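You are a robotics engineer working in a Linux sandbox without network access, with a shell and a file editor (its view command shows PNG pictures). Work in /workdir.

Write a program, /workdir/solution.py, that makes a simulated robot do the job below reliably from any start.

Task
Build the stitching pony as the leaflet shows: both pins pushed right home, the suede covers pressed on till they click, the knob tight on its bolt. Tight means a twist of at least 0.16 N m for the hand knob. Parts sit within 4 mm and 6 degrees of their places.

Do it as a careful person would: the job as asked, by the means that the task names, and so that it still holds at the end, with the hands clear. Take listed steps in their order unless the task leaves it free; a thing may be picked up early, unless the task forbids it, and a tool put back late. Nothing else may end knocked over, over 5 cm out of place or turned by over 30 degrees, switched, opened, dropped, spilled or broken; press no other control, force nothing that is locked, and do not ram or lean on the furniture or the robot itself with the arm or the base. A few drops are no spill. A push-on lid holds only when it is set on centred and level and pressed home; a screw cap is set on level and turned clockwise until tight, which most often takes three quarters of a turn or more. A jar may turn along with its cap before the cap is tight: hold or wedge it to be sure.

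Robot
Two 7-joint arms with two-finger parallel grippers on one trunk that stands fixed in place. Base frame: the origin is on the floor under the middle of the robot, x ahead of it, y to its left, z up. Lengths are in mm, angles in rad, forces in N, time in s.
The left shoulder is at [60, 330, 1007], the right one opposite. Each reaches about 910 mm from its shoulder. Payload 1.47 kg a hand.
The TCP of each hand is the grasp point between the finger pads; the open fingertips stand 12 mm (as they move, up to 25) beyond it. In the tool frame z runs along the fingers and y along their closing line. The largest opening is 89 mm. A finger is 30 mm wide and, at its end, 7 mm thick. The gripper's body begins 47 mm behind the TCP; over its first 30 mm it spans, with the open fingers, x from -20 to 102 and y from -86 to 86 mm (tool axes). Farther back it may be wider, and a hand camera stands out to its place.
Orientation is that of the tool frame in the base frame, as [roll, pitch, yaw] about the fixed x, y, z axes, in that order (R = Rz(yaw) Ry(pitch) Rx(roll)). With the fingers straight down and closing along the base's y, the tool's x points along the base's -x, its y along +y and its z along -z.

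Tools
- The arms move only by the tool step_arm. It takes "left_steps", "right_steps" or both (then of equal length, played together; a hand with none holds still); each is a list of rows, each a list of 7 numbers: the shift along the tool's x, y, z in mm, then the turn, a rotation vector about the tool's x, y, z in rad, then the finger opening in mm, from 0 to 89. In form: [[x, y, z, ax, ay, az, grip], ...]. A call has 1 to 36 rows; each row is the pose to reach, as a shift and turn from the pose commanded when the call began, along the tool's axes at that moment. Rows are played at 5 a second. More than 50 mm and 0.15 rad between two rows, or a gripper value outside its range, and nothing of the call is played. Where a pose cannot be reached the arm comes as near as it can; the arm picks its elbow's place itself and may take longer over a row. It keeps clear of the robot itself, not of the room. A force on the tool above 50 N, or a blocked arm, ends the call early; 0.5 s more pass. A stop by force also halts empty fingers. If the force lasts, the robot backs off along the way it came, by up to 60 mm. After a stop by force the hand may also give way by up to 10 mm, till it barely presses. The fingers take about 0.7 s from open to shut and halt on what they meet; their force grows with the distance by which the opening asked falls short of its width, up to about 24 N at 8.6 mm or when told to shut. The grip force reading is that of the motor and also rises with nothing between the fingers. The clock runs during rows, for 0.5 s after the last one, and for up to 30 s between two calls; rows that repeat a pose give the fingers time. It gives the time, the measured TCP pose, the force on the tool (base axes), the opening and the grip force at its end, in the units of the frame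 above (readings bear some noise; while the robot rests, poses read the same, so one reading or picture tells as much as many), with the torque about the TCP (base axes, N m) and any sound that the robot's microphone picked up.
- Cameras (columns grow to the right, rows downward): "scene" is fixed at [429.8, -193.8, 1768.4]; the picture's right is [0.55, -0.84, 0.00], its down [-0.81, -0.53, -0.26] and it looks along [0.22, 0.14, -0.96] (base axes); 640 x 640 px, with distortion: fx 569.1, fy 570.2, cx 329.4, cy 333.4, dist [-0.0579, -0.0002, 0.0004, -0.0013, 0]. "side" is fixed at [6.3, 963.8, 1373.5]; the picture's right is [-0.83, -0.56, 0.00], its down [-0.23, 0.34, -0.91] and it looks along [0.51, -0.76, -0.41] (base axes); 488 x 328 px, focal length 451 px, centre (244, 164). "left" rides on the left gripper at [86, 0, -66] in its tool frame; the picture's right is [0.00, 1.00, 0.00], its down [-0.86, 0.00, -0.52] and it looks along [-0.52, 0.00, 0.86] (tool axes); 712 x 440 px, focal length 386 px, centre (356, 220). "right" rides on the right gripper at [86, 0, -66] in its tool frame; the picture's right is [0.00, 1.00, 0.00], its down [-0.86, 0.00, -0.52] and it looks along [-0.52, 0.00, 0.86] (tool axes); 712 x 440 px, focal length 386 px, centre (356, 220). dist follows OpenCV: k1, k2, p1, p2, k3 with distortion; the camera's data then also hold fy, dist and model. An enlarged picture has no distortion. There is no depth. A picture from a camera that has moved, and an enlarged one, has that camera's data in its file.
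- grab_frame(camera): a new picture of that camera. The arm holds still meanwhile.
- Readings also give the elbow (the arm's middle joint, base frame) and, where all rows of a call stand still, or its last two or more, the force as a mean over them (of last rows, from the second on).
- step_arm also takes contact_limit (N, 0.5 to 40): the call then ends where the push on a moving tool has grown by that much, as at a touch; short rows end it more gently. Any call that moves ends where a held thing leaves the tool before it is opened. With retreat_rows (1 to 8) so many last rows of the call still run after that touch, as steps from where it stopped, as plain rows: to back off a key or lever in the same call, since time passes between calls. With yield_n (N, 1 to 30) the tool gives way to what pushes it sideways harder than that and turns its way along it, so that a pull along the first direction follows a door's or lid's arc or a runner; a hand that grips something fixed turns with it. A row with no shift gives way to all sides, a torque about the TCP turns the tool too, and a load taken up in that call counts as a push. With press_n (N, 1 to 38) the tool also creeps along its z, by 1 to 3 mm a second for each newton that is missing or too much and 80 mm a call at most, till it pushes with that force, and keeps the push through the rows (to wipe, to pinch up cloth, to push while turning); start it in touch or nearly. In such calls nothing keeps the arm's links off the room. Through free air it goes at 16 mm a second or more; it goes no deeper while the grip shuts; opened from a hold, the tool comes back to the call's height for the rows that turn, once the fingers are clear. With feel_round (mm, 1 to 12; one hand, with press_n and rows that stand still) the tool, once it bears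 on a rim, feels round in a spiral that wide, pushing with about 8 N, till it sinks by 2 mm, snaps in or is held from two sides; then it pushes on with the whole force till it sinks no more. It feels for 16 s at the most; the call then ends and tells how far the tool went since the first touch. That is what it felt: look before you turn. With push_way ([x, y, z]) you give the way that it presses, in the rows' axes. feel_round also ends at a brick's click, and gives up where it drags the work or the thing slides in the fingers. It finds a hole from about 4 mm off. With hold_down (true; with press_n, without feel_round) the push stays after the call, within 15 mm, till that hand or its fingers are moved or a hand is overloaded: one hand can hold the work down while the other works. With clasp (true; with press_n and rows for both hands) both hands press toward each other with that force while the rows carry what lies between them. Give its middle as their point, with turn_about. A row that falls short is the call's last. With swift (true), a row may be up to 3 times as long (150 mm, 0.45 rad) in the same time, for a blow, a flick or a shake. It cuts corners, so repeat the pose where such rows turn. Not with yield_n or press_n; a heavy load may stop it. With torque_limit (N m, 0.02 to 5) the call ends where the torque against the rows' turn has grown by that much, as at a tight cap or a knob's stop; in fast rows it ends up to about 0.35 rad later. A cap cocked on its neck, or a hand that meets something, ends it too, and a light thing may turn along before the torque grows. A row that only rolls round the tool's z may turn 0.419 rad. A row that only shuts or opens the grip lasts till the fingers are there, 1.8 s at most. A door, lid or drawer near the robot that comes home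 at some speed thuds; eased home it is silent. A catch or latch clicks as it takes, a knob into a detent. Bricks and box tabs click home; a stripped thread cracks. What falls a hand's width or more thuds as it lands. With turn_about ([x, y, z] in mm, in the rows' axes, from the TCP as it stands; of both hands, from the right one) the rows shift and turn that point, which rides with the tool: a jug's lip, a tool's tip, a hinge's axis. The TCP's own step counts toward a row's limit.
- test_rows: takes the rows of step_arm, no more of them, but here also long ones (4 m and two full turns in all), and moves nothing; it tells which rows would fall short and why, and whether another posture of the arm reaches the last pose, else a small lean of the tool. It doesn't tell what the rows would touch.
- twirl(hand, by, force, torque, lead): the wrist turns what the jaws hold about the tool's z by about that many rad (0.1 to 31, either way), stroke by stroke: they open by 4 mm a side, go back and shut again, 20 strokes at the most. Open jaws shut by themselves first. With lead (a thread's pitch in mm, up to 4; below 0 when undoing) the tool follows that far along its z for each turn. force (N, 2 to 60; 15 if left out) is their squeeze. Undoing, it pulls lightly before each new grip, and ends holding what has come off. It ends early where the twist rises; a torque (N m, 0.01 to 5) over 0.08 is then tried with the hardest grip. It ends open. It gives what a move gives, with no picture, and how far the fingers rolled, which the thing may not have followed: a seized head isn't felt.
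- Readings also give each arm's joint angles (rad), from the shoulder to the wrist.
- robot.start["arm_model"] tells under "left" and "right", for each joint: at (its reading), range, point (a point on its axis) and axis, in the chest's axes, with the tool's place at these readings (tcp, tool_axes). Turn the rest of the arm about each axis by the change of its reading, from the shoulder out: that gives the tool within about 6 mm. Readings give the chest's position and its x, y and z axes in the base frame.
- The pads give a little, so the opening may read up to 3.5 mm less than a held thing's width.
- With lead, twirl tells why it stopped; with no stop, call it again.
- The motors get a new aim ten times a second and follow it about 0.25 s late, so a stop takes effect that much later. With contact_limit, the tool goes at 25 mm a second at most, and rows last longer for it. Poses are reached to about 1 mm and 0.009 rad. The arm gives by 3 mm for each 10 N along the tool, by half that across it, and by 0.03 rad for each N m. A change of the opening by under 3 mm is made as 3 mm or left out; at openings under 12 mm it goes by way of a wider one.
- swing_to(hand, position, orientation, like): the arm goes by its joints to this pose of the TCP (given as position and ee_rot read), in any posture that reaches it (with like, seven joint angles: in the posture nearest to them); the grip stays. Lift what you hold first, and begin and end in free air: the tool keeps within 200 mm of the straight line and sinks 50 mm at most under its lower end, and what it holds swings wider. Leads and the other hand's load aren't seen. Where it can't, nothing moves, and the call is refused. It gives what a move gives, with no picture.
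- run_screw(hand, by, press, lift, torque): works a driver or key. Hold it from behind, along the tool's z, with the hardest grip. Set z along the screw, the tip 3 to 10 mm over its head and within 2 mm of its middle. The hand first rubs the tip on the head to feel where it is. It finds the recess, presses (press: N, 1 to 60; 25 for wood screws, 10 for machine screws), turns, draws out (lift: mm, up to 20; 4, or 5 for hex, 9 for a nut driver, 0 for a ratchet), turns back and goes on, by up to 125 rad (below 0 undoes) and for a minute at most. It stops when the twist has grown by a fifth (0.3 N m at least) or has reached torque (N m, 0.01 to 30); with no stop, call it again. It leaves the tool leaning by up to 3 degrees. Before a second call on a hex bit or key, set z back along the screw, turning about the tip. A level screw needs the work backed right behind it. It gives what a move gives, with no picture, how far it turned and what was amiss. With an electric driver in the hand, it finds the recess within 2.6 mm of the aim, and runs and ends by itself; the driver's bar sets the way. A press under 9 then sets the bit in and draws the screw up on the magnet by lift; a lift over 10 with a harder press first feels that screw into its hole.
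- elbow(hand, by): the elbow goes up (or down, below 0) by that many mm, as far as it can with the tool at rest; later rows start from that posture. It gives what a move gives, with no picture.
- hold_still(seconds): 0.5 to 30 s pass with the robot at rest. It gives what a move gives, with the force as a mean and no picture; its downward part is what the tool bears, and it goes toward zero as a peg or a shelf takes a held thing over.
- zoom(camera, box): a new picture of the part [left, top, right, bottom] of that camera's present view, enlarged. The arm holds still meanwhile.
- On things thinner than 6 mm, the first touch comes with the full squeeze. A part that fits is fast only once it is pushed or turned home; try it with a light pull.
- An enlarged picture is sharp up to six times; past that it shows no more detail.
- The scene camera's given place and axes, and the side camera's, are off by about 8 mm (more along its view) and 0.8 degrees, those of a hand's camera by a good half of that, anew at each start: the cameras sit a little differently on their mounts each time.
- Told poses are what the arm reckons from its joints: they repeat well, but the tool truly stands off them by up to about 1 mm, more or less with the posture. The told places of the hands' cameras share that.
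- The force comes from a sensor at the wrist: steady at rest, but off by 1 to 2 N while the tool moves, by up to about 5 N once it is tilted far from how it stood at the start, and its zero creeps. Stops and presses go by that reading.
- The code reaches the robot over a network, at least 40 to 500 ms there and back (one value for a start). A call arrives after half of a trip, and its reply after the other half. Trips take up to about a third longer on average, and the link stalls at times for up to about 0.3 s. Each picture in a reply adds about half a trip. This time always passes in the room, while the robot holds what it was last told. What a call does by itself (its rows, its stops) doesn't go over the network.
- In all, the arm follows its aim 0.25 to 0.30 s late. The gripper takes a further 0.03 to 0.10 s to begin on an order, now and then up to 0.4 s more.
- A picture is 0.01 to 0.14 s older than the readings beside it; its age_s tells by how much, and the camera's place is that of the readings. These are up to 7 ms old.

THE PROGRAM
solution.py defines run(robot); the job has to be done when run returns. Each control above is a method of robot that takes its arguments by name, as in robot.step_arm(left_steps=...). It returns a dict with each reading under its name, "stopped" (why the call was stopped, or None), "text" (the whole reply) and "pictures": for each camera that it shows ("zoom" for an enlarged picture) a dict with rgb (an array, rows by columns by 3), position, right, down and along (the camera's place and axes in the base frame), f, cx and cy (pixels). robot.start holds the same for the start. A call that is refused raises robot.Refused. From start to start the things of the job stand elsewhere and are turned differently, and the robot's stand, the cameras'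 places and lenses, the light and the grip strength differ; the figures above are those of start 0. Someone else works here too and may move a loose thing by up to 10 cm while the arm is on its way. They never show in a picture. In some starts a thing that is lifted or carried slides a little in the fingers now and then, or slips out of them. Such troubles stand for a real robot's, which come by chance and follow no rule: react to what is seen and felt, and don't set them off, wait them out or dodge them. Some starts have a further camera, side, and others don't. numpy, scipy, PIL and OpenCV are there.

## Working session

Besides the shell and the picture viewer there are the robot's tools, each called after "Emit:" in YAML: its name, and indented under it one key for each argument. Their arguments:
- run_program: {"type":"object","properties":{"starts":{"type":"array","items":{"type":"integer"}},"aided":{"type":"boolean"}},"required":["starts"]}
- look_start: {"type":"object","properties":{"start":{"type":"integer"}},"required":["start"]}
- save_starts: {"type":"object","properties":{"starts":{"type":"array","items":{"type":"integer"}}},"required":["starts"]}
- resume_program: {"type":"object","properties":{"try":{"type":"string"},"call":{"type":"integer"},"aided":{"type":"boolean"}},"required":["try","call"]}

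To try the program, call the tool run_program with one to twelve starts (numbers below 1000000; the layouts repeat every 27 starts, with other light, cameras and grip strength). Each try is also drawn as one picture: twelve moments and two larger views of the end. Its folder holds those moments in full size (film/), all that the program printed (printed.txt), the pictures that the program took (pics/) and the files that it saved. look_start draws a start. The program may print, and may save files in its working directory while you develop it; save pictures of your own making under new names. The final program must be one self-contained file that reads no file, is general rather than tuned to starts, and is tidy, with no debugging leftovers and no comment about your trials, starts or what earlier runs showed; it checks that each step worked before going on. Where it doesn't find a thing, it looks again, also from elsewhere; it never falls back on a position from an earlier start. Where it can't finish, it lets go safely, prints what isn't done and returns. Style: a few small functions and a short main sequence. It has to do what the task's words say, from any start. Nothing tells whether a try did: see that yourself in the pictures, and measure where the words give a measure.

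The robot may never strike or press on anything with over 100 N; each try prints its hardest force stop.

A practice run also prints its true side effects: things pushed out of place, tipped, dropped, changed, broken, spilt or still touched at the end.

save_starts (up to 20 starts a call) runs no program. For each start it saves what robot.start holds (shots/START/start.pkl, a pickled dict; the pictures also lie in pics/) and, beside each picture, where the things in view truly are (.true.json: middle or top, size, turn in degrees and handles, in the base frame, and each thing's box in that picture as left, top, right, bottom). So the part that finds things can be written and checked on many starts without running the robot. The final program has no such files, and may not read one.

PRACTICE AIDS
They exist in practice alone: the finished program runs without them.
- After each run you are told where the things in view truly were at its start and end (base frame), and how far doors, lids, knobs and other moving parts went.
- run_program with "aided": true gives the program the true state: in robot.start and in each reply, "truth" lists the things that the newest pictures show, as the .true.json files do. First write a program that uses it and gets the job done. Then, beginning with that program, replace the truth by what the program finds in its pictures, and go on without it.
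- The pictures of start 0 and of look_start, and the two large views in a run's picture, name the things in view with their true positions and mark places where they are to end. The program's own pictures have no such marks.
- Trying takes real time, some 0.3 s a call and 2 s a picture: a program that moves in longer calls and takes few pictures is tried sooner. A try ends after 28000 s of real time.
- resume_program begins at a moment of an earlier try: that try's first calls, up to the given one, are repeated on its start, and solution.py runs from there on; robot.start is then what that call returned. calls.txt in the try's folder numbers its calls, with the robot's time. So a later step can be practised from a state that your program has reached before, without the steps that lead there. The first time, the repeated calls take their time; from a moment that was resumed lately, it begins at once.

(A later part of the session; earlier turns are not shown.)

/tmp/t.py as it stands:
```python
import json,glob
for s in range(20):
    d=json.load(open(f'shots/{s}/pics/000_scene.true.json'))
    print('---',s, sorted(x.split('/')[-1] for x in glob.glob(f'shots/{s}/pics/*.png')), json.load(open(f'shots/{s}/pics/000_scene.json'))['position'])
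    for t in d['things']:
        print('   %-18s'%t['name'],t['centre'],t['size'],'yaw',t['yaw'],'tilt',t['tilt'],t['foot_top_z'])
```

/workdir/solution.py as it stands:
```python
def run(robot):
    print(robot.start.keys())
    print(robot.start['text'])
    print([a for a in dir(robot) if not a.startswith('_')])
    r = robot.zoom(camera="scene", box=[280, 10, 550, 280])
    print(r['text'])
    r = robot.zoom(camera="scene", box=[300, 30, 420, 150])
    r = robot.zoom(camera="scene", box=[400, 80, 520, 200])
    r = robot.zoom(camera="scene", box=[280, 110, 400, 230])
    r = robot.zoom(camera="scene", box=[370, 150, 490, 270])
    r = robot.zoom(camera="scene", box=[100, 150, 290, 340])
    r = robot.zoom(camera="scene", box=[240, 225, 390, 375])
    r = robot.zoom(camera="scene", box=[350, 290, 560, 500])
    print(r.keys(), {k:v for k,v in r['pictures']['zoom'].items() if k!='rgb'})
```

View /tmp/m0.png

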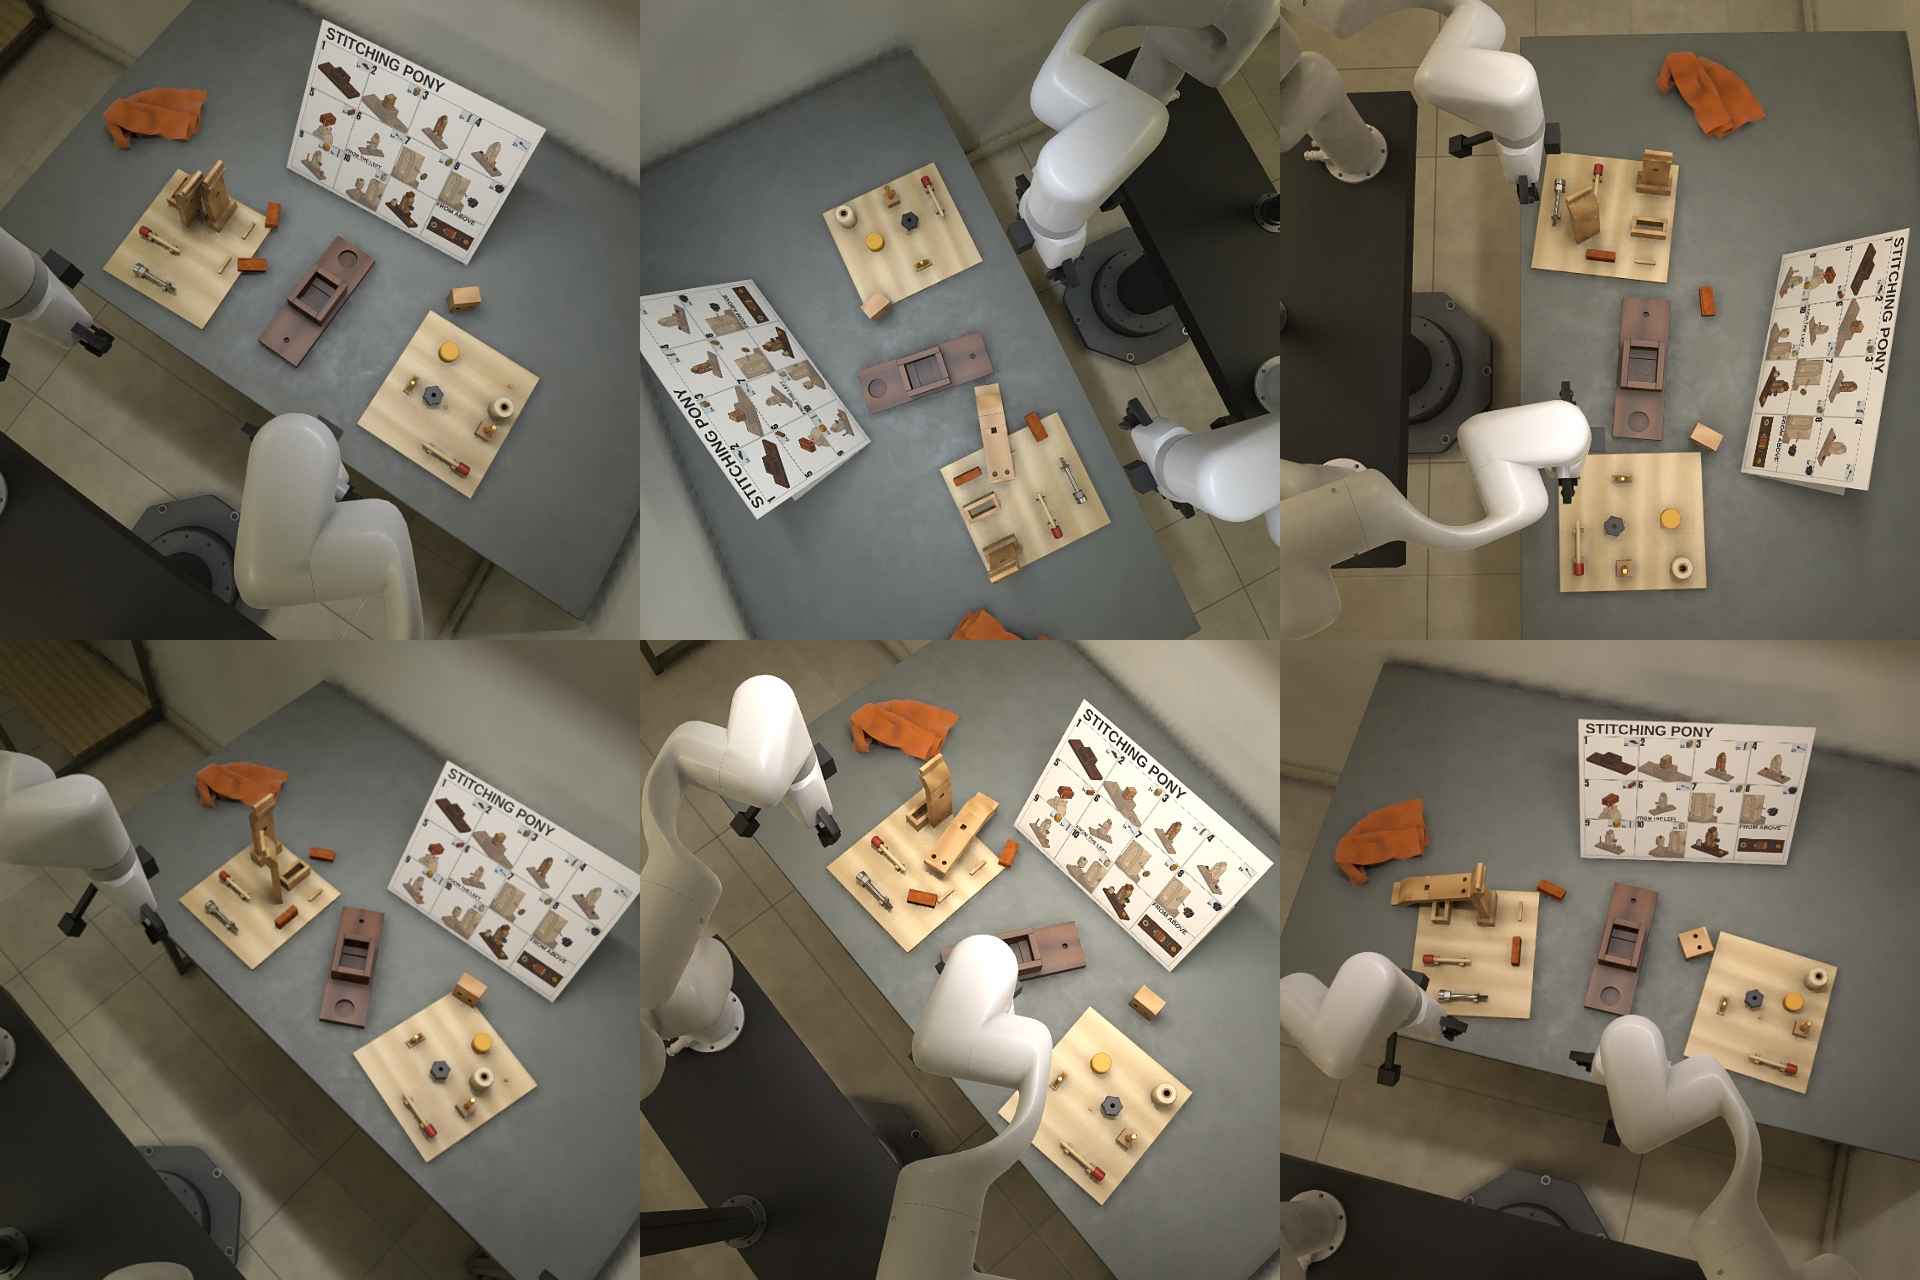

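```bash
cd /workdir; python3 /tmp/t.py | tail -n +220 | sed 's/\.0//g; s/\[30, 50, 190\]//; s/\[18, 18, 94\]//' | grep -v -e washer -e 'reel post' ; python3 - <<'EOF'
from PIL import Image
import json
W=Image.new('RGB',(2000,1600))
for s in range(20):
    d=json.load(open(f'/workdir/shots/{s}/pics/000_scene.true.json'))
    bs=[t['box'] for t in d['things'] if t['name'] in('pony jaw','jaw board','suede jaw cover','carriage bolt')]
    l=min(b[0] for b in bs);t=min(b[1] for b in bs);r=max(b[2] for b in bs);b=max(b[3] for b in bs)
    c=((l+r)/2,(t+b)/2);h=max(r-l,b-t)/2+5
    im=Image.open(f'/workdir/shots/{s}/pics/000_scene.png').crop((int(c[0]-h),int(c[1]-h),int(c[0]+h),int(c[1]+h))).resize((400,400),Image.LANCZOS)
    W.paste(im,((s%5)*400,(s//5)*400))
W.save('/tmp/j.png')
EOF
```

```text
   pony base          [605, 61, 769] [260, 90, 58] yaw 177 tilt 0 [740, 798]
   spacer block       [716, -78, 768] [30, 50, 56] yaw 56 tilt 0 [740, 796]
   pony jaw           [701, 312, 753]  yaw 0 tilt 88 [735, 771]
   red headed pin     [560, 338, 765]  yaw 178 tilt 90 [756, 774]
   pony jaw           [565, 254, 844]  yaw -62 tilt 0 [749, 939]
   red headed pin     [471, -332, 765]  yaw 176 tilt 90 [756, 774]
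   carriage bolt      [490, 299, 765] [22, 22, 96] yaw -112 tilt 90 [754, 776]
   waxed thread reel  [594, -374, 772] [37, 37, 46] yaw 124 tilt 0 [749, 795]
   round wax cake     [654, -260, 762] [36, 36, 26] yaw 12 tilt 0 [749, 775]
   suede jaw cover    [728, 205, 754] [15, 55, 25] yaw 0 tilt 97 [740, 767]
   suede jaw cover    [527, 185, 756] [15, 55, 25] yaw 33 tilt 90 [749, 764]
   hand knob          [588, -301, 762] [36, 36, 27] yaw 106 tilt 0 [749, 776]
   pony parts board   [567, -292, 754] [240, 260, 29] yaw -92 tilt 0 [740, 769]
   jaw board          [585, 290, 758] [240, 260, 37] yaw -90 tilt 0 [740, 777]
--- 14 ['000_left.png', '000_right.png', '000_scene.png', '000_side.png'] [698.7, -195.3, 1817.5]
   pony base          [660, -129, 769] [260, 90, 58] yaw 166 tilt 0 [740, 798]
   spacer block       [794, -287, 772] [30, 50, 56] yaw 51 tilt 11 [740, 805]
   pony jaw           [661, 246, 763]  yaw -32 tilt 87 [742, 783]
   red headed pin     [662, 293, 756]  yaw 145 tilt 94 [743, 768]
   pony jaw           [723, 167, 844]  yaw -91 tilt 0 [749, 939]
   red headed pin     [537, -422, 765]  yaw 176 tilt 90 [756, 774]
   carriage bolt      [544, 207, 765] [22, 22, 96] yaw 37 tilt 90 [754, 776]
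   waxed thread reel  [715, -466, 772] [37, 37, 46] yaw 88 tilt 0 [749, 795]
   round wax cake     [718, -386, 762] [36, 36, 26] yaw 88 tilt 0 [749, 775]
   suede jaw cover    [749, 28, 747] [15, 55, 25] yaw 44 tilt 90 [740, 755]
   suede jaw cover    [571, 70, 755] [15, 55, 25] yaw -91 tilt 95 [740, 770]
   hand knob          [618, -382, 762] [36, 36, 27] yaw 88 tilt 0 [749, 776]
   pony parts board   [633, -383, 754] [240, 260, 29] yaw -92 tilt 0 [740, 769]
   jaw board          [639, 196, 758] [240, 260, 37] yaw -91 tilt 0 [740, 777]
--- 15 ['000_left.png', '000_right.png', '000_scene.png', '000_side.png'] [809.9, -106, 1786.9]
   pony base          [632, 5, 769] [260, 90, 58] yaw 114 tilt 0 [740, 798]
   spacer block       [734, -204, 768] [30, 50, 56] yaw 123 tilt 0 [740, 796]
   pony jaw           [681, 348, 844]  yaw 121 tilt 0 [749, 939]
   red headed pin     [565, 361, 768]  yaw 58 tilt 77 [746, 790]
   pony jaw           [593, 403, 753]  yaw 107 tilt 88 [735, 771]
   red headed pin     [464, -318, 765]  yaw 179 tilt 90 [756, 774]
   carriage bolt      [497, 302, 765] [22, 22, 96] yaw 37 tilt 90 [754, 776]
   waxed thread reel  [644, -354, 772] [37, 37, 46] yaw 91 tilt 0 [749, 795]
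   round wax cake     [606, -256, 762] [36, 36, 26] yaw -12 tilt 0 [749, 775]
   suede jaw cover    [742, 214, 754] [15, 55, 25] yaw 4 tilt 84 [740, 768]
   suede jaw cover    [645, 201, 756] [15, 55, 25] yaw -114 tilt 90 [749, 764]
   hand knob          [546, -258, 762] [36, 36, 27] yaw 163 tilt 0 [749, 776]
   jaw board          [592, 300, 758] [240, 260, 37] yaw -86 tilt 0 [740, 777]
   pony parts board   [559, -274, 754] [240, 260, 29] yaw -89 tilt 0 [740, 769]
--- 16 ['000_left.png', '000_right.png', '000_scene.png', '000_side.png'] [493.5, 331.2, 1872.2]
   pony base          [648, 36, 769] [260, 90, 58] yaw 7 tilt 0 [740, 798]
   spacer block       [732, -73, 768] [30, 50, 56] yaw 173 tilt 0 [740, 796]
   pony jaw           [525, 337, 770]  yaw -178 tilt 90 [755, 785]
   red headed pin     [590, 384, 765]  yaw 4 tilt 90 [753, 777]
   pony jaw           [703, 314, 844]  yaw -87 tilt 0 [749, 939]
   red headed pin     [540, -283, 765]  yaw 178 tilt 90 [756, 774]
   carriage bolt      [522, 341, 765] [22, 22, 96] yaw -80 tilt 90 [754, 776]
   waxed thread reel  [720, -320, 772] [37, 37, 46] yaw 90 tilt 0 [749, 795]
   round wax cake     [698, -227, 762] [36, 36, 26] yaw -160 tilt 0 [749, 775]
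   suede jaw cover    [758, 200, 747] [15, 55, 25] yaw 74 tilt 90 [740, 755]
   suede jaw cover    [621, 251, 761] [15, 55, 25] yaw -87 tilt 0 [749, 774]
   hand knob          [591, -215, 762] [36, 36, 27] yaw -42 tilt 0 [749, 776]
   jaw board          [617, 336, 758] [240, 260, 37] yaw -87 tilt 0 [740, 777]
--- 17 ['000_left.png', '000_right.png', '000_scene.png', '000_side.png'] [463.2, -178.6, 1822.1]
   pony base          [715, -50, 769] [260, 90, 58] yaw -90 tilt 0 [740, 798]
   spacer block       [812, -106, 768] [30, 50, 56] yaw -56 tilt 0 [740, 796]
   pony jaw           [750, 296, 844]  yaw -94 tilt 0 [749, 939]
   red headed pin     [640, 290, 765]  yaw 174 tilt 90 [756, 774]
   pony jaw           [695, 243, 844]  yaw 125 tilt 0 [749, 939]
   red headed pin     [590, -383, 765]  yaw 178 tilt 90 [756, 774]
   carriage bolt      [567, 256, 765] [22, 22, 96] yaw 54 tilt 90 [754, 776]
   waxed thread reel  [745, -428, 772] [37, 37, 46] yaw -49 tilt 0 [749, 795]
   round wax cake     [762, -361, 762] [36, 36, 26] yaw 178 tilt 0 [749, 775]
   suede jaw cover    [852, 129, 747] [15, 55, 25] yaw -179 tilt 90 [740, 755]
   suede jaw cover    [654, 155, 761] [15, 55, 25] yaw -94 tilt 0 [749, 774]
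   hand knob          [667, -365, 762] [36, 36, 27] yaw 173 tilt 0 [749, 776]
   jaw board          [661, 240, 758] [240, 260, 37] yaw -94 tilt 0 [740, 777]
--- 18 ['000_left.png', '000_right.png', '000_scene.png', '000_side.png'] [251.1, -44.4, 2112.3]
   pony base          [707, -165, 769] [260, 90, 58] yaw 99 tilt 0 [740, 798]
   spacer block       [748, -359, 777] [30, 50, 56] yaw 62 tilt 0 [749, 805]
   pony jaw           [763, 177, 774]  yaw 101 tilt 90 [749, 799]
   red headed pin     [610, 188, 765]  yaw 178 tilt 90 [756, 774]
   pony jaw           [486, 154, 754]  yaw -69 tilt 82 [726, 783]
   red headed pin     [540, -483, 765]  yaw 178 tilt 90 [756, 774]
   carriage bolt      [540, 149, 765] [22, 22, 96] yaw -32 tilt 90 [754, 776]
   waxed thread reel  [720, -520, 772] [37, 37, 46] yaw 90 tilt 0 [749, 795]
   round wax cake     [685, -430, 762] [36, 36, 26] yaw 81 tilt 0 [749, 775]
   suede jaw cover    [779, 29, 747] [15, 55, 25] yaw -14 tilt 90 [740, 755]
   suede jaw cover    [626, 85, 756] [15, 55, 25] yaw 65 tilt 90 [749, 764]
   hand knob          [617, -411, 762] [36, 36, 27] yaw 24 tilt 0 [749, 776]
   jaw board          [635, 140, 758] [240, 260, 37] yaw -90 tilt 0 [740, 777]
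   pony parts board   [635, -440, 754] [240, 260, 29] yaw -90 tilt 0 [740, 769]
--- 19 ['000_left.png', '000_right.png', '000_scene.png', '000_side.png'] [441.6, -265.3, 1749]
   pony base          [624, 38, 769] [260, 90, 58] yaw -161 tilt 0 [740, 798]
   spacer block       [673, -78, 755] [30, 50, 56] yaw -55 tilt 90 [740, 770]
   pony jaw           [670, 403, 844]  yaw -90 tilt 0 [749, 939]
   red headed pin     [560, 388, 765]  yaw 178 tilt 90 [756, 774]
   pony jaw           [695, 342, 844]  yaw -109 tilt 0 [749, 939]
   red headed pin     [477, -283, 765]  yaw 176 tilt 90 [756, 774]
   carriage bolt      [490, 349, 765] [22, 22, 96] yaw 17 tilt 90 [754, 776]
   waxed thread reel  [656, -325, 772] [37, 37, 46] yaw 88 tilt 0 [749, 795]
   round wax cake     [653, -205, 762] [36, 36, 26] yaw 96 tilt 0 [749, 775]
   suede jaw cover    [667, 282, 756] [15, 55, 25] yaw -63 tilt 90 [749, 764]
   suede jaw cover    [516, 208, 754] [15, 55, 25] yaw -90 tilt 99 [740, 768]
   hand knob          [580, -214, 762] [36, 36, 27] yaw -72 tilt 0 [749, 776]
   jaw board          [585, 340, 758] [240, 260, 37] yaw -90 tilt 0 [740, 777]
   pony parts board   [573, -243, 754] [240, 260, 29] yaw -92 tilt 0 [740, 769]
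```

View /tmp/j.png

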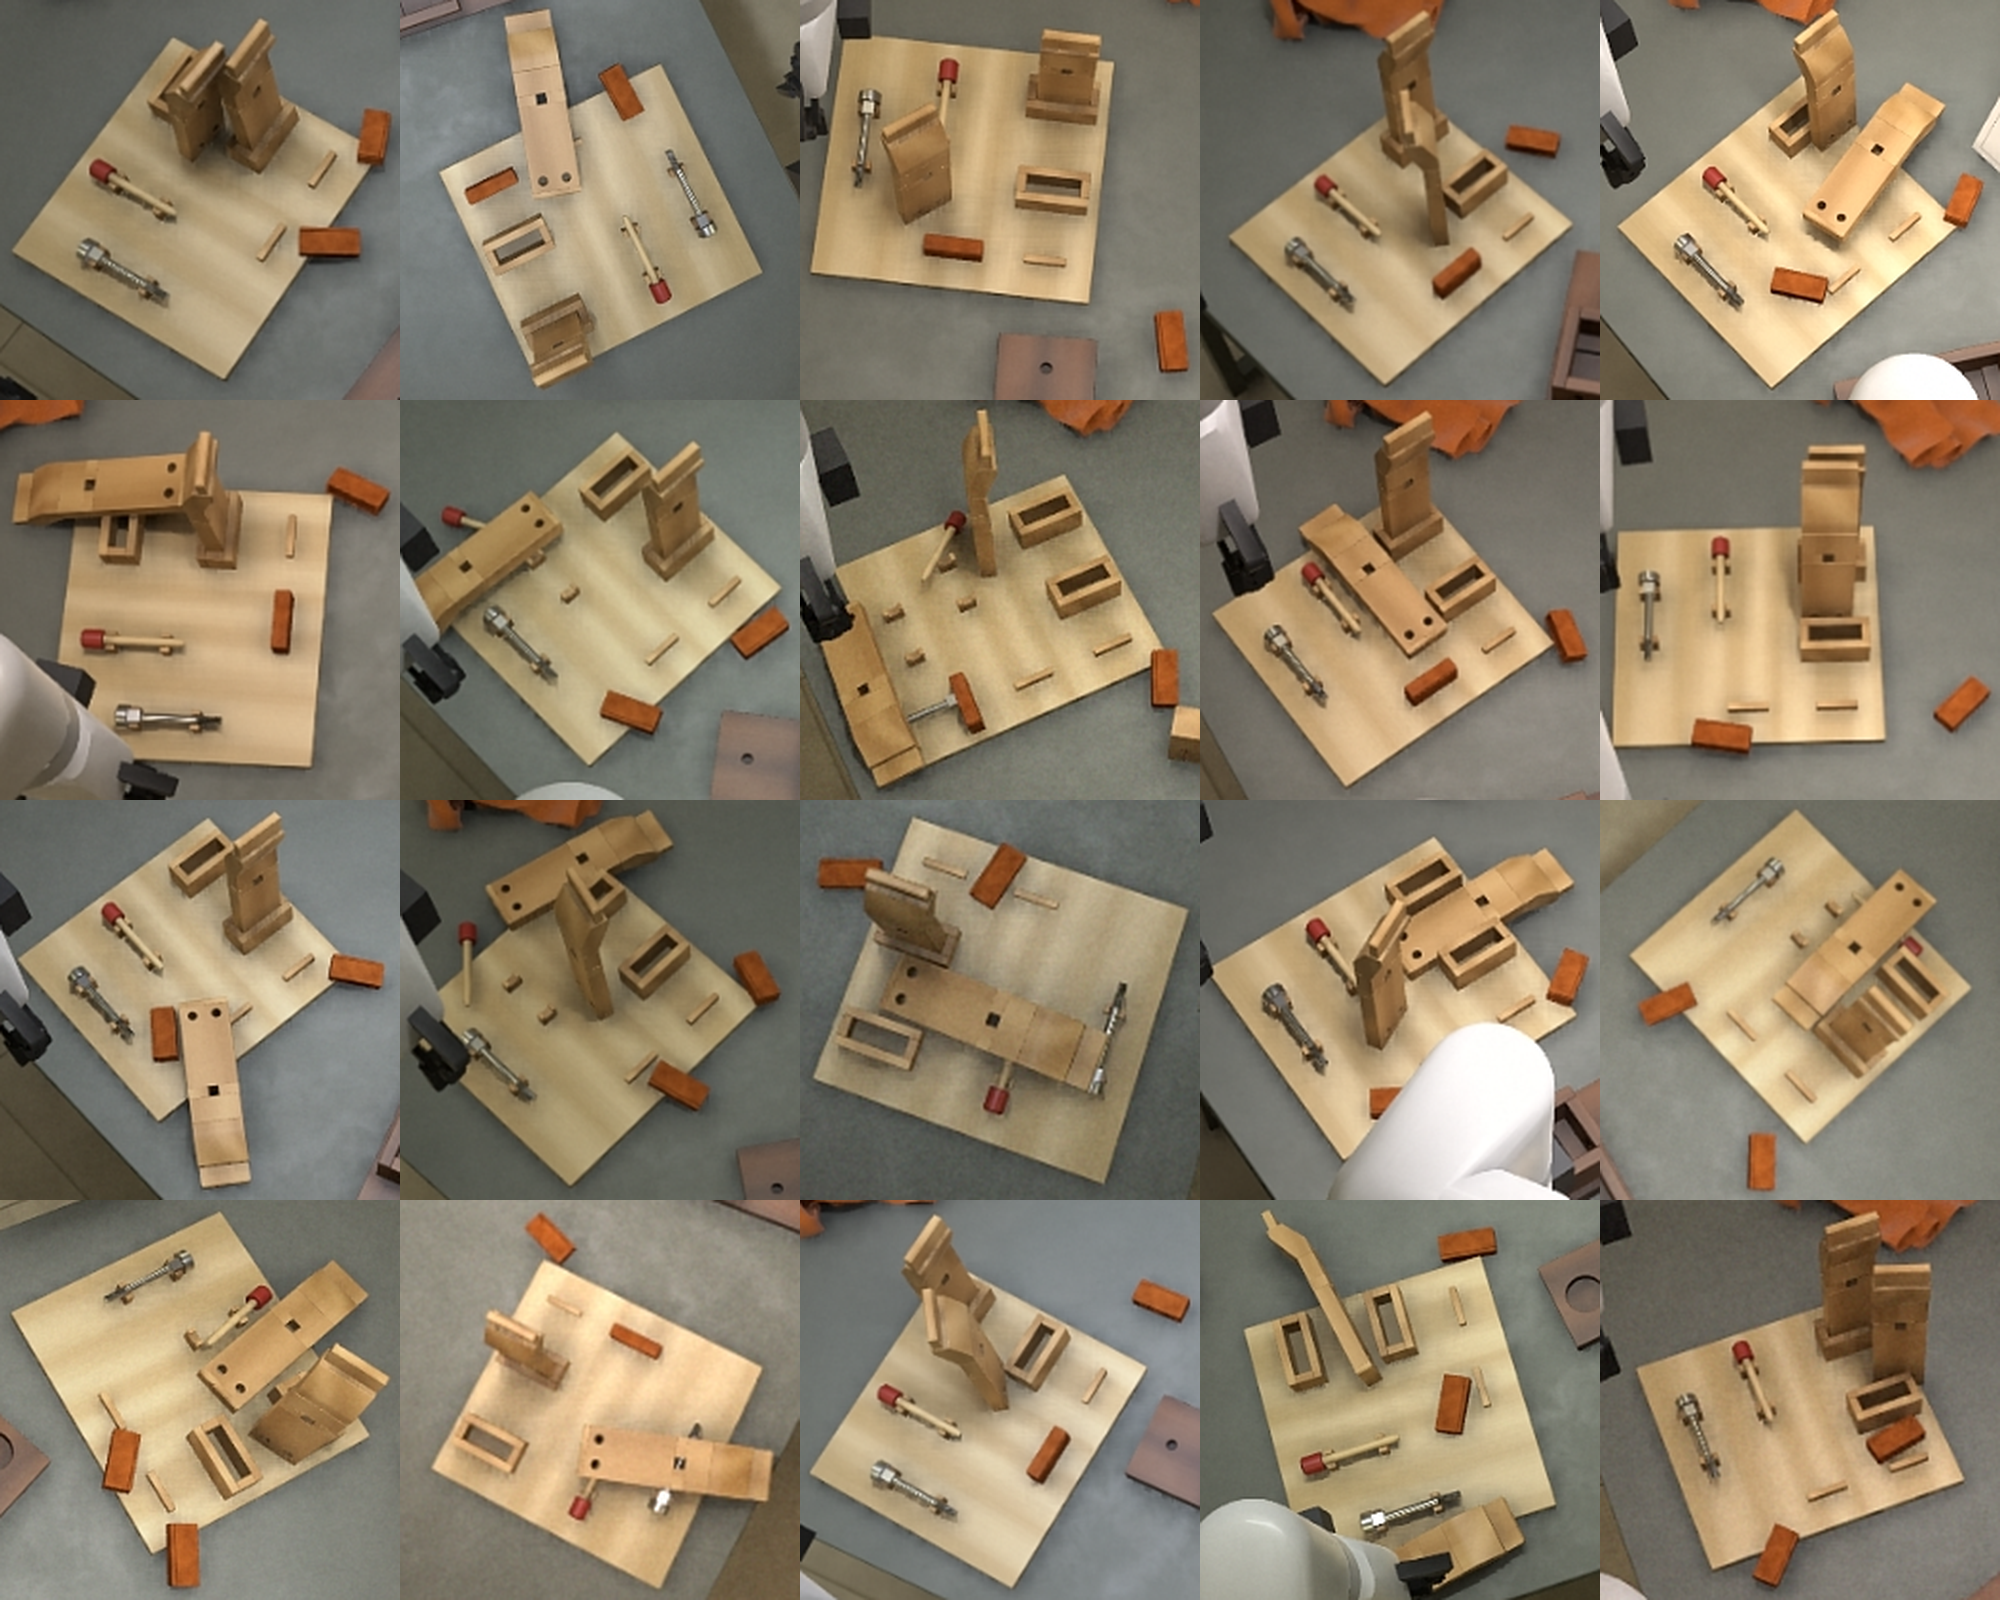

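```bash
cd /workdir; python3 - <<'EOF'
import pickle, numpy as np
np.set_printoptions(precision=4,suppress=True)
for s in (0,):
    d=pickle.load(open(f'shots/{s}/start.pkl','rb'))
    for h in ('left','right'):
        m=d['arm_model'][h]
        print(h, type(m))
        print(m)
for s in range(20):
    d=pickle.load(open(f'shots/{s}/start.pkl','rb'))
    p=d['pictures']
    print(s,d['left_position'],d['right_position'],d['chest position'],[ (k,p[k]['rgb'].shape[:2],p[k]['f']) for k in p])
print({k:v for k,v in d['pictures']['scene'].items() if k!='rgb'})
EOF
which gcc g++ cc clang; python3 -V; pip list 2>/dev/null | head -40; lscpu | head -20
```

```text
left <class 'dict'>
{'at': [0.66235, -0.33702, -0.25395, 2.03697, -0.0843, 1.43309, -2.70823], 'range': [[-3.05433, 3.05433], [-2.02458, 2.05949], [-3.05433, 3.05433], [-0.05236, 3.15905], [-3.05433, 3.05433], [-1.65806, 3.10669], [-3.05433, 3.05433]], 'point': [[60.0, 330.0, 0.0], [60.0, 330.0, 0.0], [-16.4, 389.6, 276.5], [29.5, 370.5, 293.3], [349.7, 229.3, 322.5], [349.7, 229.3, 322.5], [418.6, 197.4, 225.4]], 'axis': [[0.0, 0.0, -1.0], [0.615, 0.7885, 0.0], [0.2608, -0.2034, -0.9437], [0.4084, 0.909, -0.0831], [-0.8986, 0.4164, 0.1382], [0.4204, 0.9073, 0.0003], [0.0008, -0.0007, 1.0]], 'slides': [False, False, False, False, False, False, False], 'tcp': [418.5, 197.5, 75.6], 'tool_axes': [[-1.0, 0.0006, 0.0008], [0.0006, 1.0, 0.0007], [-0.0008, 0.0007, -1.0]]}
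right <class 'dict'>
{'at': [1.50412, -0.38851, -0.90164, 2.03069, -0.30875, 1.36729, -2.43543], 'range': [[-3.05433, 3.05433], [-2.02458, 2.05949], [-3.05433, 3.05433], [-0.05236, 3.15905], [-3.05433, 3.05433], [-1.65806, 3.10669], [-3.05433, 3.05433]], 'point': [[60.0, -330.0, 0.0], [60.0, -330.0, 0.0], [52.6, -440.7, 271.2], [95.7, -413.4, 283.5], [378.0, -204.5, 287.3], [378.0, -204.5, 287.3], [436.1, -155.2, 190.4]], 'axis': [[0.0, 0.0, 1.0], [-0.9978, 0.0667, 0.0], [-0.0253, -0.3779, 0.9255], [-0.5706, 0.7656, 0.2971], [0.7468, 0.6342, -0.2002], [-0.6474, 0.7621, -0.0006], [0.0019, 0.0008, -1.0]], 'slides': [False, False, False, False, False, False, False], 'tcp': [436.3, -155.1, 40.6], 'tool_axes': [[-1.0, 0.002, -0.0019], [0.002, 1.0, 0.0008], [0.0019, 0.0008, -1.0]]}
0 [418.5, 197.6, 1082.6] [436.7, -154.9, 1047.4] [-0.1, 0.1, 1007.0] [('scene', (640, 640), 569.1), ('right', (440, 712), 386.4), ('left', (440, 712), 386.4), ('side', (328, 488), 450.6)]
1 [450.1, 252.9, 1024.3] [454.5, -87.8, 1045.7] [-0.2, 0.0, 1007.2] [('scene', (640, 640), 519.9), ('right', (440, 712), 386.4), ('left', (440, 712), 386.4), ('side', (328, 488), 450.6)]
2 [433.4, 162.7, 1040.5] [488.3, -265.7, 1003.0] [-0.1, 0.2, 1007.0] [('scene', (640, 640), 789.5), ('right', (440, 712), 386.4), ('left', (440, 712), 386.4), ('side', (328, 488), 412.3)]
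3 [425.8, 180.6, 1014.0] [456.2, -660.9, 993.6] [0.0, -0.0, 1007.2] [('scene', (640, 640), 584.1), ('right', (440, 712), 386.4), ('left', (440, 712), 386.4), ('side', (328, 488), 450.6)]
4 [397.6, 356.7, 1084.7] [388.6, -48.5, 1076.4] [-0.1, 0.1, 1007.0] [('scene', (640, 640), 744.6), ('right', (440, 712), 386.4), ('left', (440, 712), 386.4), ('side', (328, 488), 401.4)]
5 [434.4, 159.4, 1020.7] [431.0, -169.7, 1038.6] [0.0, -0.0, 1007.0] [('scene', (640, 640), 740.4), ('right', (440, 712), 386.4), ('left', (440, 712), 386.4), ('side', (328, 488), 450.6)]
6 [451.5, 101.9, 1033.4] [424.9, -184.1, 1078.0] [-0.1, 0.0, 1007.0] [('scene', (640, 640), 521.5), ('right', (440, 712), 386.4), ('left', (440, 712), 386.4), ('side', (328, 488), 450.6)]
7 [425.1, 183.4, 1010.9] [410.4, -213.0, 1034.4] [-0.1, 0.0, 1006.9] [('scene', (640, 640), 536.9), ('right', (440, 712), 386.4), ('left', (440, 712), 386.4), ('side', (328, 488), 441.1)]
8 [460.5, 209.6, 1077.2] [434.7, -159.8, 1039.8] [-0.1, -0.1, 1006.8] [('scene', (640, 640), 538.9), ('right', (440, 712), 386.4), ('left', (440, 712), 386.4), ('side', (328, 488), 450.6)]
9 [443.4, 134.8, 1001.7] [427.2, -178.5, 1023.7] [-0.2, -0.1, 1007.0] [('scene', (640, 640), 527.4), ('right', (440, 712), 386.4), ('left', (440, 712), 386.4), ('side', (328, 488), 450.6)]
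10 [471.2, 251.1, 1007.7] [384.5, -71.9, 1053.2] [0.1, 0.0, 1007.1] [('scene', (640, 640), 525.1), ('right', (440, 712), 386.4), ('left', (440, 712), 386.4), ('side', (328, 488), 450.6)]
11 [436.9, 153.0, 1063.6] [417.8, -200.4, 1026.9] [-0.0, 0.1, 1007.0] [('scene', (640, 640), 545.8), ('right', (440, 712), 386.4), ('left', (440, 712), 386.4), ('side', (328, 488), 450.6)]
12 [445.7, 124.3, 1011.9] [405.3, -224.0, 1072.8] [-0.0, -0.0, 1006.9] [('scene', (640, 640), 493.8), ('right', (440, 712), 386.4), ('left', (440, 712), 386.4), ('side', (328, 488), 450.6)]
13 [387.9, 252.1, 1092.6] [458.0, -70.3, 1021.2] [0.1, 0.1, 1007.0] [('scene', (640, 640), 750.6), ('right', (440, 712), 386.4), ('left', (440, 712), 386.4), ('side', (328, 488), 450.6)]
14 [368.3, 132.5, 1076.6] [527.9, -261.9, 998.2] [-0.1, 0.2, 1007.1] [('scene', (640, 640), 546.8), ('right', (440, 712), 386.4), ('left', (440, 712), 386.4), ('side', (328, 488), 450.6)]
15 [471.2, 253.6, 1002.6] [434.9, -158.2, 1014.4] [-0.1, -0.1, 1007.0] [('scene', (640, 640), 598.0), ('right', (440, 712), 386.4), ('left', (440, 712), 386.4), ('side', (328, 488), 450.6)]
16 [379.1, 265.2, 1077.7] [401.7, -539.1, 1050.3] [-0.0, 0.0, 1007.0] [('scene', (640, 640), 443.7), ('right', (440, 712), 386.4), ('left', (440, 712), 386.4), ('side', (328, 488), 413.1)]
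17 [426.6, 181.4, 1019.7] [367.2, -135.5, 1091.7] [0.0, 0.0, 1007.0] [('scene', (640, 640), 557.4), ('right', (440, 712), 386.4), ('left', (440, 712), 386.4), ('side', (328, 488), 450.6)]
18 [429.3, 174.1, 1010.4] [402.5, -228.2, 1052.1] [0.1, 0.1, 1007.1] [('scene', (640, 640), 765.9), ('right', (440, 712), 386.4), ('left', (440, 712), 386.4), ('side', (328, 488), 450.6)]
19 [424.2, 324.5, 1019.3] [382.9, -81.8, 1073.9] [-0.1, 0.1, 1006.9] [('scene', (640, 640), 519.1), ('right', (440, 712), 386.4), ('left', (440, 712), 386.4), ('side', (328, 488), 450.6)]
{'position': array([ 441.6, -265.3, 1749. ]), 'right': array([ 0.9295, -0.3689,  0.    ]), 'down': array([-0.3519, -0.8866, -0.3002]), 'along': array([ 0.1107,  0.279 , -0.9539]), 'f': 519.1, 'cx': 329.4, 'cy': 333.4, 'fy': 520.2, 'dist': array([-0.0579, -0.0002,  0.0004, -0.0013,  0.    ]), 'model': 'radial', 'age_s': 0.014}
Python 3.13.15which: no gcc in (/usr/local/sbin:/usr/local/bin:/usr/sbin:/usr/bin:/sbin:/bin)
which: no g++ in (/usr/local/sbin:/usr/local/bin:/usr/sbin:/usr/bin:/sbin:/bin)
which: no cc in (/usr/local/sbin:/usr/local/bin:/usr/sbin:/usr/bin:/sbin:/bin)
which: no clang in (/usr/local/sbin:/usr/local/bin:/usr/sbin:/usr/bin:/sbin:/bin)
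bash: lscpu: command not found
```

Emit:
save_starts:
  starts: [27,28]

```text
shots/27: start.pkl, pics/000_scene.true.json, pics/000_right.true.json, pics/000_left.true.json, pics/000_side.true.json
shots/28: start.pkl, pics/000_scene.true.json, pics/000_right.true.json, pics/000_left.true.json, pics/000_side.true.json
```

```bash
mkdir -p /workdir/dev && cd /workdir && cat > dev/core0.py <<'EOF'
import numpy as np, pickle, os, time
from scipy.spatial.transform import Rotation as Rot
def unit(v):
    v=np.asarray(v,float); return v/np.linalg.norm(v)
def pose(R=None,p=(0,0,0)):
    T=np.eye(4)
    if R is not None: T[:3,:3]=R
    T[:3,3]=p; return T
def inv(T): return pose(T[:3,:3].T,-T[:3,:3].T@T[:3,3])
def rv(v): return Rot.from_rotvec(v).as_matrix()
def frame(z,x):
    z=unit(z); y=unit(np.cross(z,x)); return np.c_[np.cross(y,z),y,z]
CAM=pose(np.array([[0,1,0],[-0.8558,0,-0.5173],[-0.5173,0,0.8558]]).T,[86,0,-66])
class Bot:
    def __init__(s,robot):
        s.r=robot; s.last=dict(robot.start); s.grip={'left':89,'right':89}; s.shots=[]
    def T(s,h): return pose(Rot.from_euler('xyz',s.last[h+'_ee_rot']).as_matrix(),s.last[h+'_position'])
    def call(s,n,**k):
        r=getattr(s.r,n)(**k); s.last.update(r); return r
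    def move(s,h,T,grip=None,mm=45,rad=0.14,**k):
        if grip is not None: s.grip[h]=grip
        D=inv(s.T(h))@T; w=Rot.from_matrix(D[:3,:3]).as_rotvec()
        n=int(max(1,np.ceil(np.linalg.norm(D[:3,3])/mm),np.ceil(np.linalg.norm(w)/rad)))
        rows=[[*map(float,D[:3,3]*i/n),*map(float,w*i/n),s.grip[h]] for i in range(1,n+1)]
        rows+= [rows[-1]]
        r=s.call('step_arm',**{h+'_steps':rows[:36]},**k)
        E=inv(s.T(h))@T
        print('move',h,n,'err',E[:3,3].round(1),Rot.from_matrix(E[:3,:3]).as_rotvec().round(3),r['stopped'],list(r['pictures']),s.last[h+'_joint angles'],s.last['clock'])
        return r
    def look(s,h,eye,at,xdir):
        z=unit(np.array(at,float)-eye); d=-np.array(xdir,float); d=unit(d-z*(d@z))
        C=pose(np.c_[np.cross(d,z),d,z],eye)
        return s.move(h,C@inv(CAM))
    def shot(s,cam,box=None,tag=''):
        r=s.r.zoom(camera=cam,box=box) if box else s.r.grab_frame(camera=cam)
        p=dict(r['pictures']['zoom' if box else cam]); p.update(cam=cam,tag=tag,box=box,TL=s.T('left'),TR=s.T('right'),wl=s.last['left_width'],wr=s.last['right_width'],truth=r.get('truth'))
        s.shots.append(p); return p
    def save(s,n='shots.pkl'): pickle.dump(s.shots,open(n,'wb'))
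EOF
cat dev/core0.py > solution.py; cat >> solution.py <<'EOF'
def run(robot):
    print(os.getcwd(), os.cpu_count(), os.path.exists('/workdir/dev'))
    b=Bot(robot)
    t=time.time()
    B=[715,-50,770]
    r=b.look('right',[640,-50,1040],B,[-1,0,0]); print(r['text'])
    b.shot('right'); b.shot('right',[178,110,534,330]); b.shot('right',[156,20,556,420])
    for eye,xd in (([600,-200,1020],[-1,-1,0]),([700,-230,1000],[0,-1,0]),([560,-60,960],[-1,0,0]),([650,30,1050],[-1,0.7,0]),([715,-50,1050],[-1,-0.3,0])):
        b.look('right',eye,B,xd); b.shot('right'); b.shot('right',[178,110,534,330])
    print(time.time()-t)
    b.move('right',pose(frame([0,0,-1],[-1,0,0]),[520,-350,1050]))
    r=robot.test_rows(right_steps=[[0,0,100,0,0,0,80],[-900,0,100,0,0,0,80]]); print(r)
    b.save()
EOF
```

```text
(no output)
```

Emit:
run_program:
  starts: [17]
  aided: true

```text
start 17: the program ran to its end; ended at 17 s after 21 calls; force stops 0; side effects: none; picture: runs/004_start17/film.png
truly, at the start (base frame, mm): pony base middle [715.0, -50.0, 769.0], turned -90.0 degrees; spacer block middle [812.0, -106.0, 768.0], turned -56.0 degrees; pony jaw middle [750.0, 296.0, 844.0], turned -94.0 degrees; red headed pin middle [640.0, 290.0, 765.0], turned 174.0 degrees; pony jaw middle [695.0, 243.0, 844.0], turned 125.0 degrees; red headed pin middle [590.0, -383.0, 765.0], turned 178.0 degrees; carriage bolt middle [567.0, 256.0, 765.0], turned 54.0 degrees; wide washer middle [670.0, -265.0, 763.0], turned -180.0 degrees; reel post middle [670.0, -420.0, 784.0], turned 90.0 degrees; waxed thread reel middle [745.0, -428.0, 772.0], turned -49.0 degrees; round wax cake middle [762.0, -361.0, 762.0], turned 178.0 degrees; suede jaw cover middle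 [852.0, 129.0, 747.0], turned -179.0 degrees; suede jaw cover middle [654.0, 155.0, 761.0], turned -94.0 degrees; hand knob middle [667.0, -365.0, 762.0], turned 173.0 degrees; jaw board middle [661.0, 240.0, 758.0], turned -94.0 degrees
truly, at the end (base frame, mm): pony base middle [715.0, -50.0, 769.0], turned -90.0 degrees; spacer block middle [812.0, -106.0, 768.0], turned -56.0 degrees; pony jaw middle [750.0, 296.0, 844.0], turned -94.0 degrees; red headed pin middle [640.0, 290.0, 765.0], turned 174.0 degrees; pony jaw middle [695.0, 243.0, 844.0], turned 125.0 degrees; red headed pin middle [590.0, -383.0, 765.0], turned 178.0 degrees; carriage bolt middle [567.0, 256.0, 765.0], turned 54.0 degrees; wide washer middle [670.0, -265.0, 763.0], turned -180.0 degrees; reel post middle [670.0, -420.0, 784.0], turned 90.0 degrees; waxed thread reel middle [745.0, -428.0, 772.0], turned -49.0 degrees; round wax cake middle [762.0, -361.0, 762.0], turned 178.0 degrees; suede jaw cover middle [852.0, 129.0, 747.0], turned -179.0 degrees; suede jaw cover middle [654.0, 155.0, 761.0], turned -94.0 degrees; hand knob middle [667.0, -365.0, 762.0], turned 173.0 degrees; pony parts board middle [685.0, -340.0, 754.0], turned -90.0 degrees; jaw board middle [661.0, 240.0, 758.0], turned -94.0 degrees
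es the last pose from here)', 'right hand would fall short': 'row 2 (row 2: the arm is stretched; short by 666.0 mm and 0.0 rad; no clear posture reaches the last pose from here)', 'truth': [{'name': 'pony base', 'centre': [715.0, -50.0, 769.0], 'size': [260.0, 90.0, 58.0], 'yaw': -90.0, 'tilt': 0, 'foot_top_z': [740.0, 798.0]}, {'name': 'spacer block', 'centre': [812.0, -106.0, 768.0], 'size': [30.0, 50.0, 56.0], 'yaw': -56.0, 'tilt': 0, 'foot_top_z': [740.0, 796.0]}, {'name': 'pony jaw', 'centre': [750.0, 296.0, 844.0], 'size': [30.0, 50.0, 190.0], 'yaw': -94.0, 'tilt': 0, 'foot_top_z': [749.0, 939.0]}, {'name': 'red headed pin', 'centre': [640.0, 290.0, 765.0], 'size': [18.0, 18.0, 94.0], 'yaw': 174.0, 'tilt': 90, 'foot_top_z': [756.0, 774.0]}, {'name': 'pony jaw', 'centre': [695.0, 243.0, 844.0], 'size': [30.0, 50.0, 190.0], 'yaw': 125.0, 'tilt': 0, 'foot_top_z': [749.0, 939.0]}, {'name': 'red headed pin', 'centre': [590.0, -383.0, 765.0], 'size': [18.0, 18.0, 94.0], 'yaw': 178.0, 'tilt': 90, 'foot_top_z': [756.0, 774.0]}, {'name': 'carriage bolt', 'centre': [567.0, 256.0, 765.0], 'size': [22.0, 22.0, 96.0], 'yaw': 54.0, 'tilt': 90, 'foot_top_z': [754.0, 776.0]}, {'name': 'wide washer', 'centre': [670.0, -265.0, 763.0], 'size': [27.0, 27.0, 6.0], 'yaw': -180.0, 'tilt': 90, 'foot_top_z': [749.0, 776.0]}, {'name': 'reel post', 'centre': [670.0, -420.0, 784.0], 'size': [10.0, 10.0, 70.0], 'yaw': 90.0, 'tilt': 0, 'foot_top_z': [749.0, 819.0]}, {'name': 'waxed thread reel', 'centre': [745.0, -428.0, 772.0], 'size': [37.0, 37.0, 46.0], 'yaw': -49.0, 'tilt': 0, 'foot_top_z': [749.0, 795.0]}, {'name': 'round wax cake', 'centre': [762.0, -361.0, 762.0], 'size': [36.0, 36.0, 26.0], 'yaw': 178.0, 'tilt': 0, 'foot_top_z': [749.0, 775.0]}, {'name': 'suede jaw cover', 'centre': [852.0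, 129.0, 747.0], 'size': [15.0, 55.0, 25.0], 'yaw': -179.0, 'tilt': 90, 'foot_top_z': [740.0, 755.0]}, {'name': 'suede jaw cover', 'centre': [654.0, 155.0, 761.0], 'size': [15.0, 55.0, 25.0], 'yaw': -94.0, 'tilt': 0, 'foot_top_z': [749.0, 774.0]}, {'name': 'hand knob', 'centre': [667.0, -365.0, 762.0], 'size': [36.0, 36.0, 27.0], 'yaw': 173.0, 'tilt': 0, 'foot_top_z': [749.0, 776.0]}, {'name': 'pony parts board', 'centre': [685.0, -340.0, 754.0], 'size': [240.0, 260.0, 29.0], 'yaw': -90.0, 'tilt': 0, 'foot_top_z': [740.0, 769.0]}, {'name': 'jaw board', 'centre': [661.0, 240.0, 758.0], 'size': [240.0, 260.0, 37.0], 'yaw': -94.0, 'tilt': 0, 'foot_top_z': [740.0, 777.0]}], 'pictures': {}}
```

```bash
cd /workdir; cut -c1-330 runs/004_start17/printed.txt; ls runs/004_start17 runs/004_start17/pics | grep -v json
```

```text
/workdir/runs/004_start17 2 True
move right 9 err [-73.   18.3  12.3] [0.    0.06  0.002] None [] [0.463, 1.065, -0.398, 0.358, 0.424, 1.944, -2.798] 2.6
clock: 2.6
left_position: [426.7, 181.4, 1019.8]
left_ee_rot: [-3.141, 0.002, -3.14]
left_force: [-0.1, 0.0, 0.1]
left_moment: [-0.01, -0.02, 0.0]
left_width: 88.9
left_finger_force: 0.1
left_joint angles: [0.679, -0.288, -0.26, 2.175, -0.079, 1.246, -2.686]
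left_elbow: [41.9, 362.1, 1302.1]
right_position: [636.3, -68.4, 980.7]
right_ee_rot: [-3.142, -0.213, -3.14]
right_force: [-0.1, 0.0, -0.1]
right_moment: [0.0, -0.02, 0.0]
right_width: 88.9
right_finger_force: 0.0
right_joint angles: [0.463, 1.065, -0.398, 0.358, 0.424, 1.944, -2.798]
right_elbow: [318.9, -223.0, 1107.0]
right hand out of reach, approached as far as the arm can: row 8 (row 8: the arm is stretched; short by 35.0 mm and 0.035 rad)
right joints allow a turn about the tool's z of: [5.934, -0.349]
chest position: [0.0, 0.0, 1007.0]
chest axes: [[1.0, 0.0, 0.0], [0.0, 1.0, 0.0], [0.0, 0.0, 1.0]]
move right 6 err [ 0.1 -0.7  0.1] [ 0.003 -0.001 -0.001] None [] [-0.443, 1.374, 1.862, 1.227, -1.377, 1.806, -3.065] 6.2
move right 6 err [-24.5 -35.6  17.3] [ 0.074 -0.004 -0.799] None [] [-0.414, 1.454, 1.976, 1.223, -1.492, 1.887, -3.058] 8.2
move right 6 err [-0.7 -0.1 -1.5] [-0.002  0.001  0.006] None [] [-0.342, 1.506, 1.857, 1.384, -1.658, 1.751, -2.114] 10.6
move right 6 err [-15.   25.4 -29.3] [0.058 0.167 0.291] None [] [0.185, 1.325, 1.78, 0.466, -1.6, 1.916, -2.133] 12.5
move right 6 err [-69.5  21.3 -13. ] [ 0.177  0.474 -0.594] None [] [0.178, 1.326, 1.78, 0.475, -1.599, 1.916, -2.138] 13.7
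15.979725122451782
move right 9 err [-0.1  0.6  0. ] [ 0.004 -0.002 -0.002] None [] [-0.983, 1.511, 2.309, 1.742, -1.335, 2.278, -2.269] 17.0
{'stopped': None, 'text': 'right hand would fall short: row 2 (row 2: the arm is stretched; short by 666.0 mm and 0.0 rad; no clear posture reaches the last pose from here)', 'right hand would fall short': 'row 2 (row 2: the arm is stretched; short by 666.0 mm and 0.0 rad; no clear posture reaches the last pose from here)', 'tru
runs/004_start17:
calls.txt
film
film.png
pics
printed.txt
shots.pkl
solution.py

runs/004_start17/pics:
000_left.png
000_right.png
000_scene.png
000_side.png
002_right.png
003_zoom.png
004_zoom.png
007_right.png
008_zoom.png
010_right.png
011_zoom.png
013_right.png
014_zoom.png
017_right.png
018_zoom.png
020_right.png
021_zoom.png
```

```bash
cd /workdir; cat > dev/mont.py <<'EOF'
import sys
from PIL import Image, ImageDraw
out,cols,w=sys.argv[1],int(sys.argv[2]),int(sys.argv[3]); fs=sys.argv[4:]
ims=[Image.open(f).convert('RGB') for f in fs]
ims=[i.resize((w,int(i.height*w/i.width)),Image.LANCZOS) if i.width!=w else i for i in ims]
h=max(i.height for i in ims)
W=Image.new('RGB',(cols*w,h*((len(ims)+cols-1)//cols)))
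for k,i in enumerate(ims):
    ImageDraw.Draw(i).text((3,3),fs[k].split('/')[-1],fill=(255,255,0)); W.paste(i,((k%cols)*w,(k//cols)*h))
W.save(out)
EOF
cd runs/004_start17/pics; python3 ../../../dev/mont.py /tmp/a.png 2 712 007_right.png 008_zoom.png 013_right.png 014_zoom.png; cat 008_zoom.json; python3 -c "
from PIL import Image
for f in ('003_zoom.png','004_zoom.png'): print(Image.open(f).size)"
```

```text
{"position": [599.1, -199.6, 1020.4], "right": [-0.7027, 0.7041, 0.1032], "down": [0.6107, 0.5221, 0.5954], "along": [0.3653, 0.4814, -0.7968], "f": 772.7, "cx": 356.0, "cy": 220.0, "age_s": 0.025}(712, 440)
(712, 440)
```

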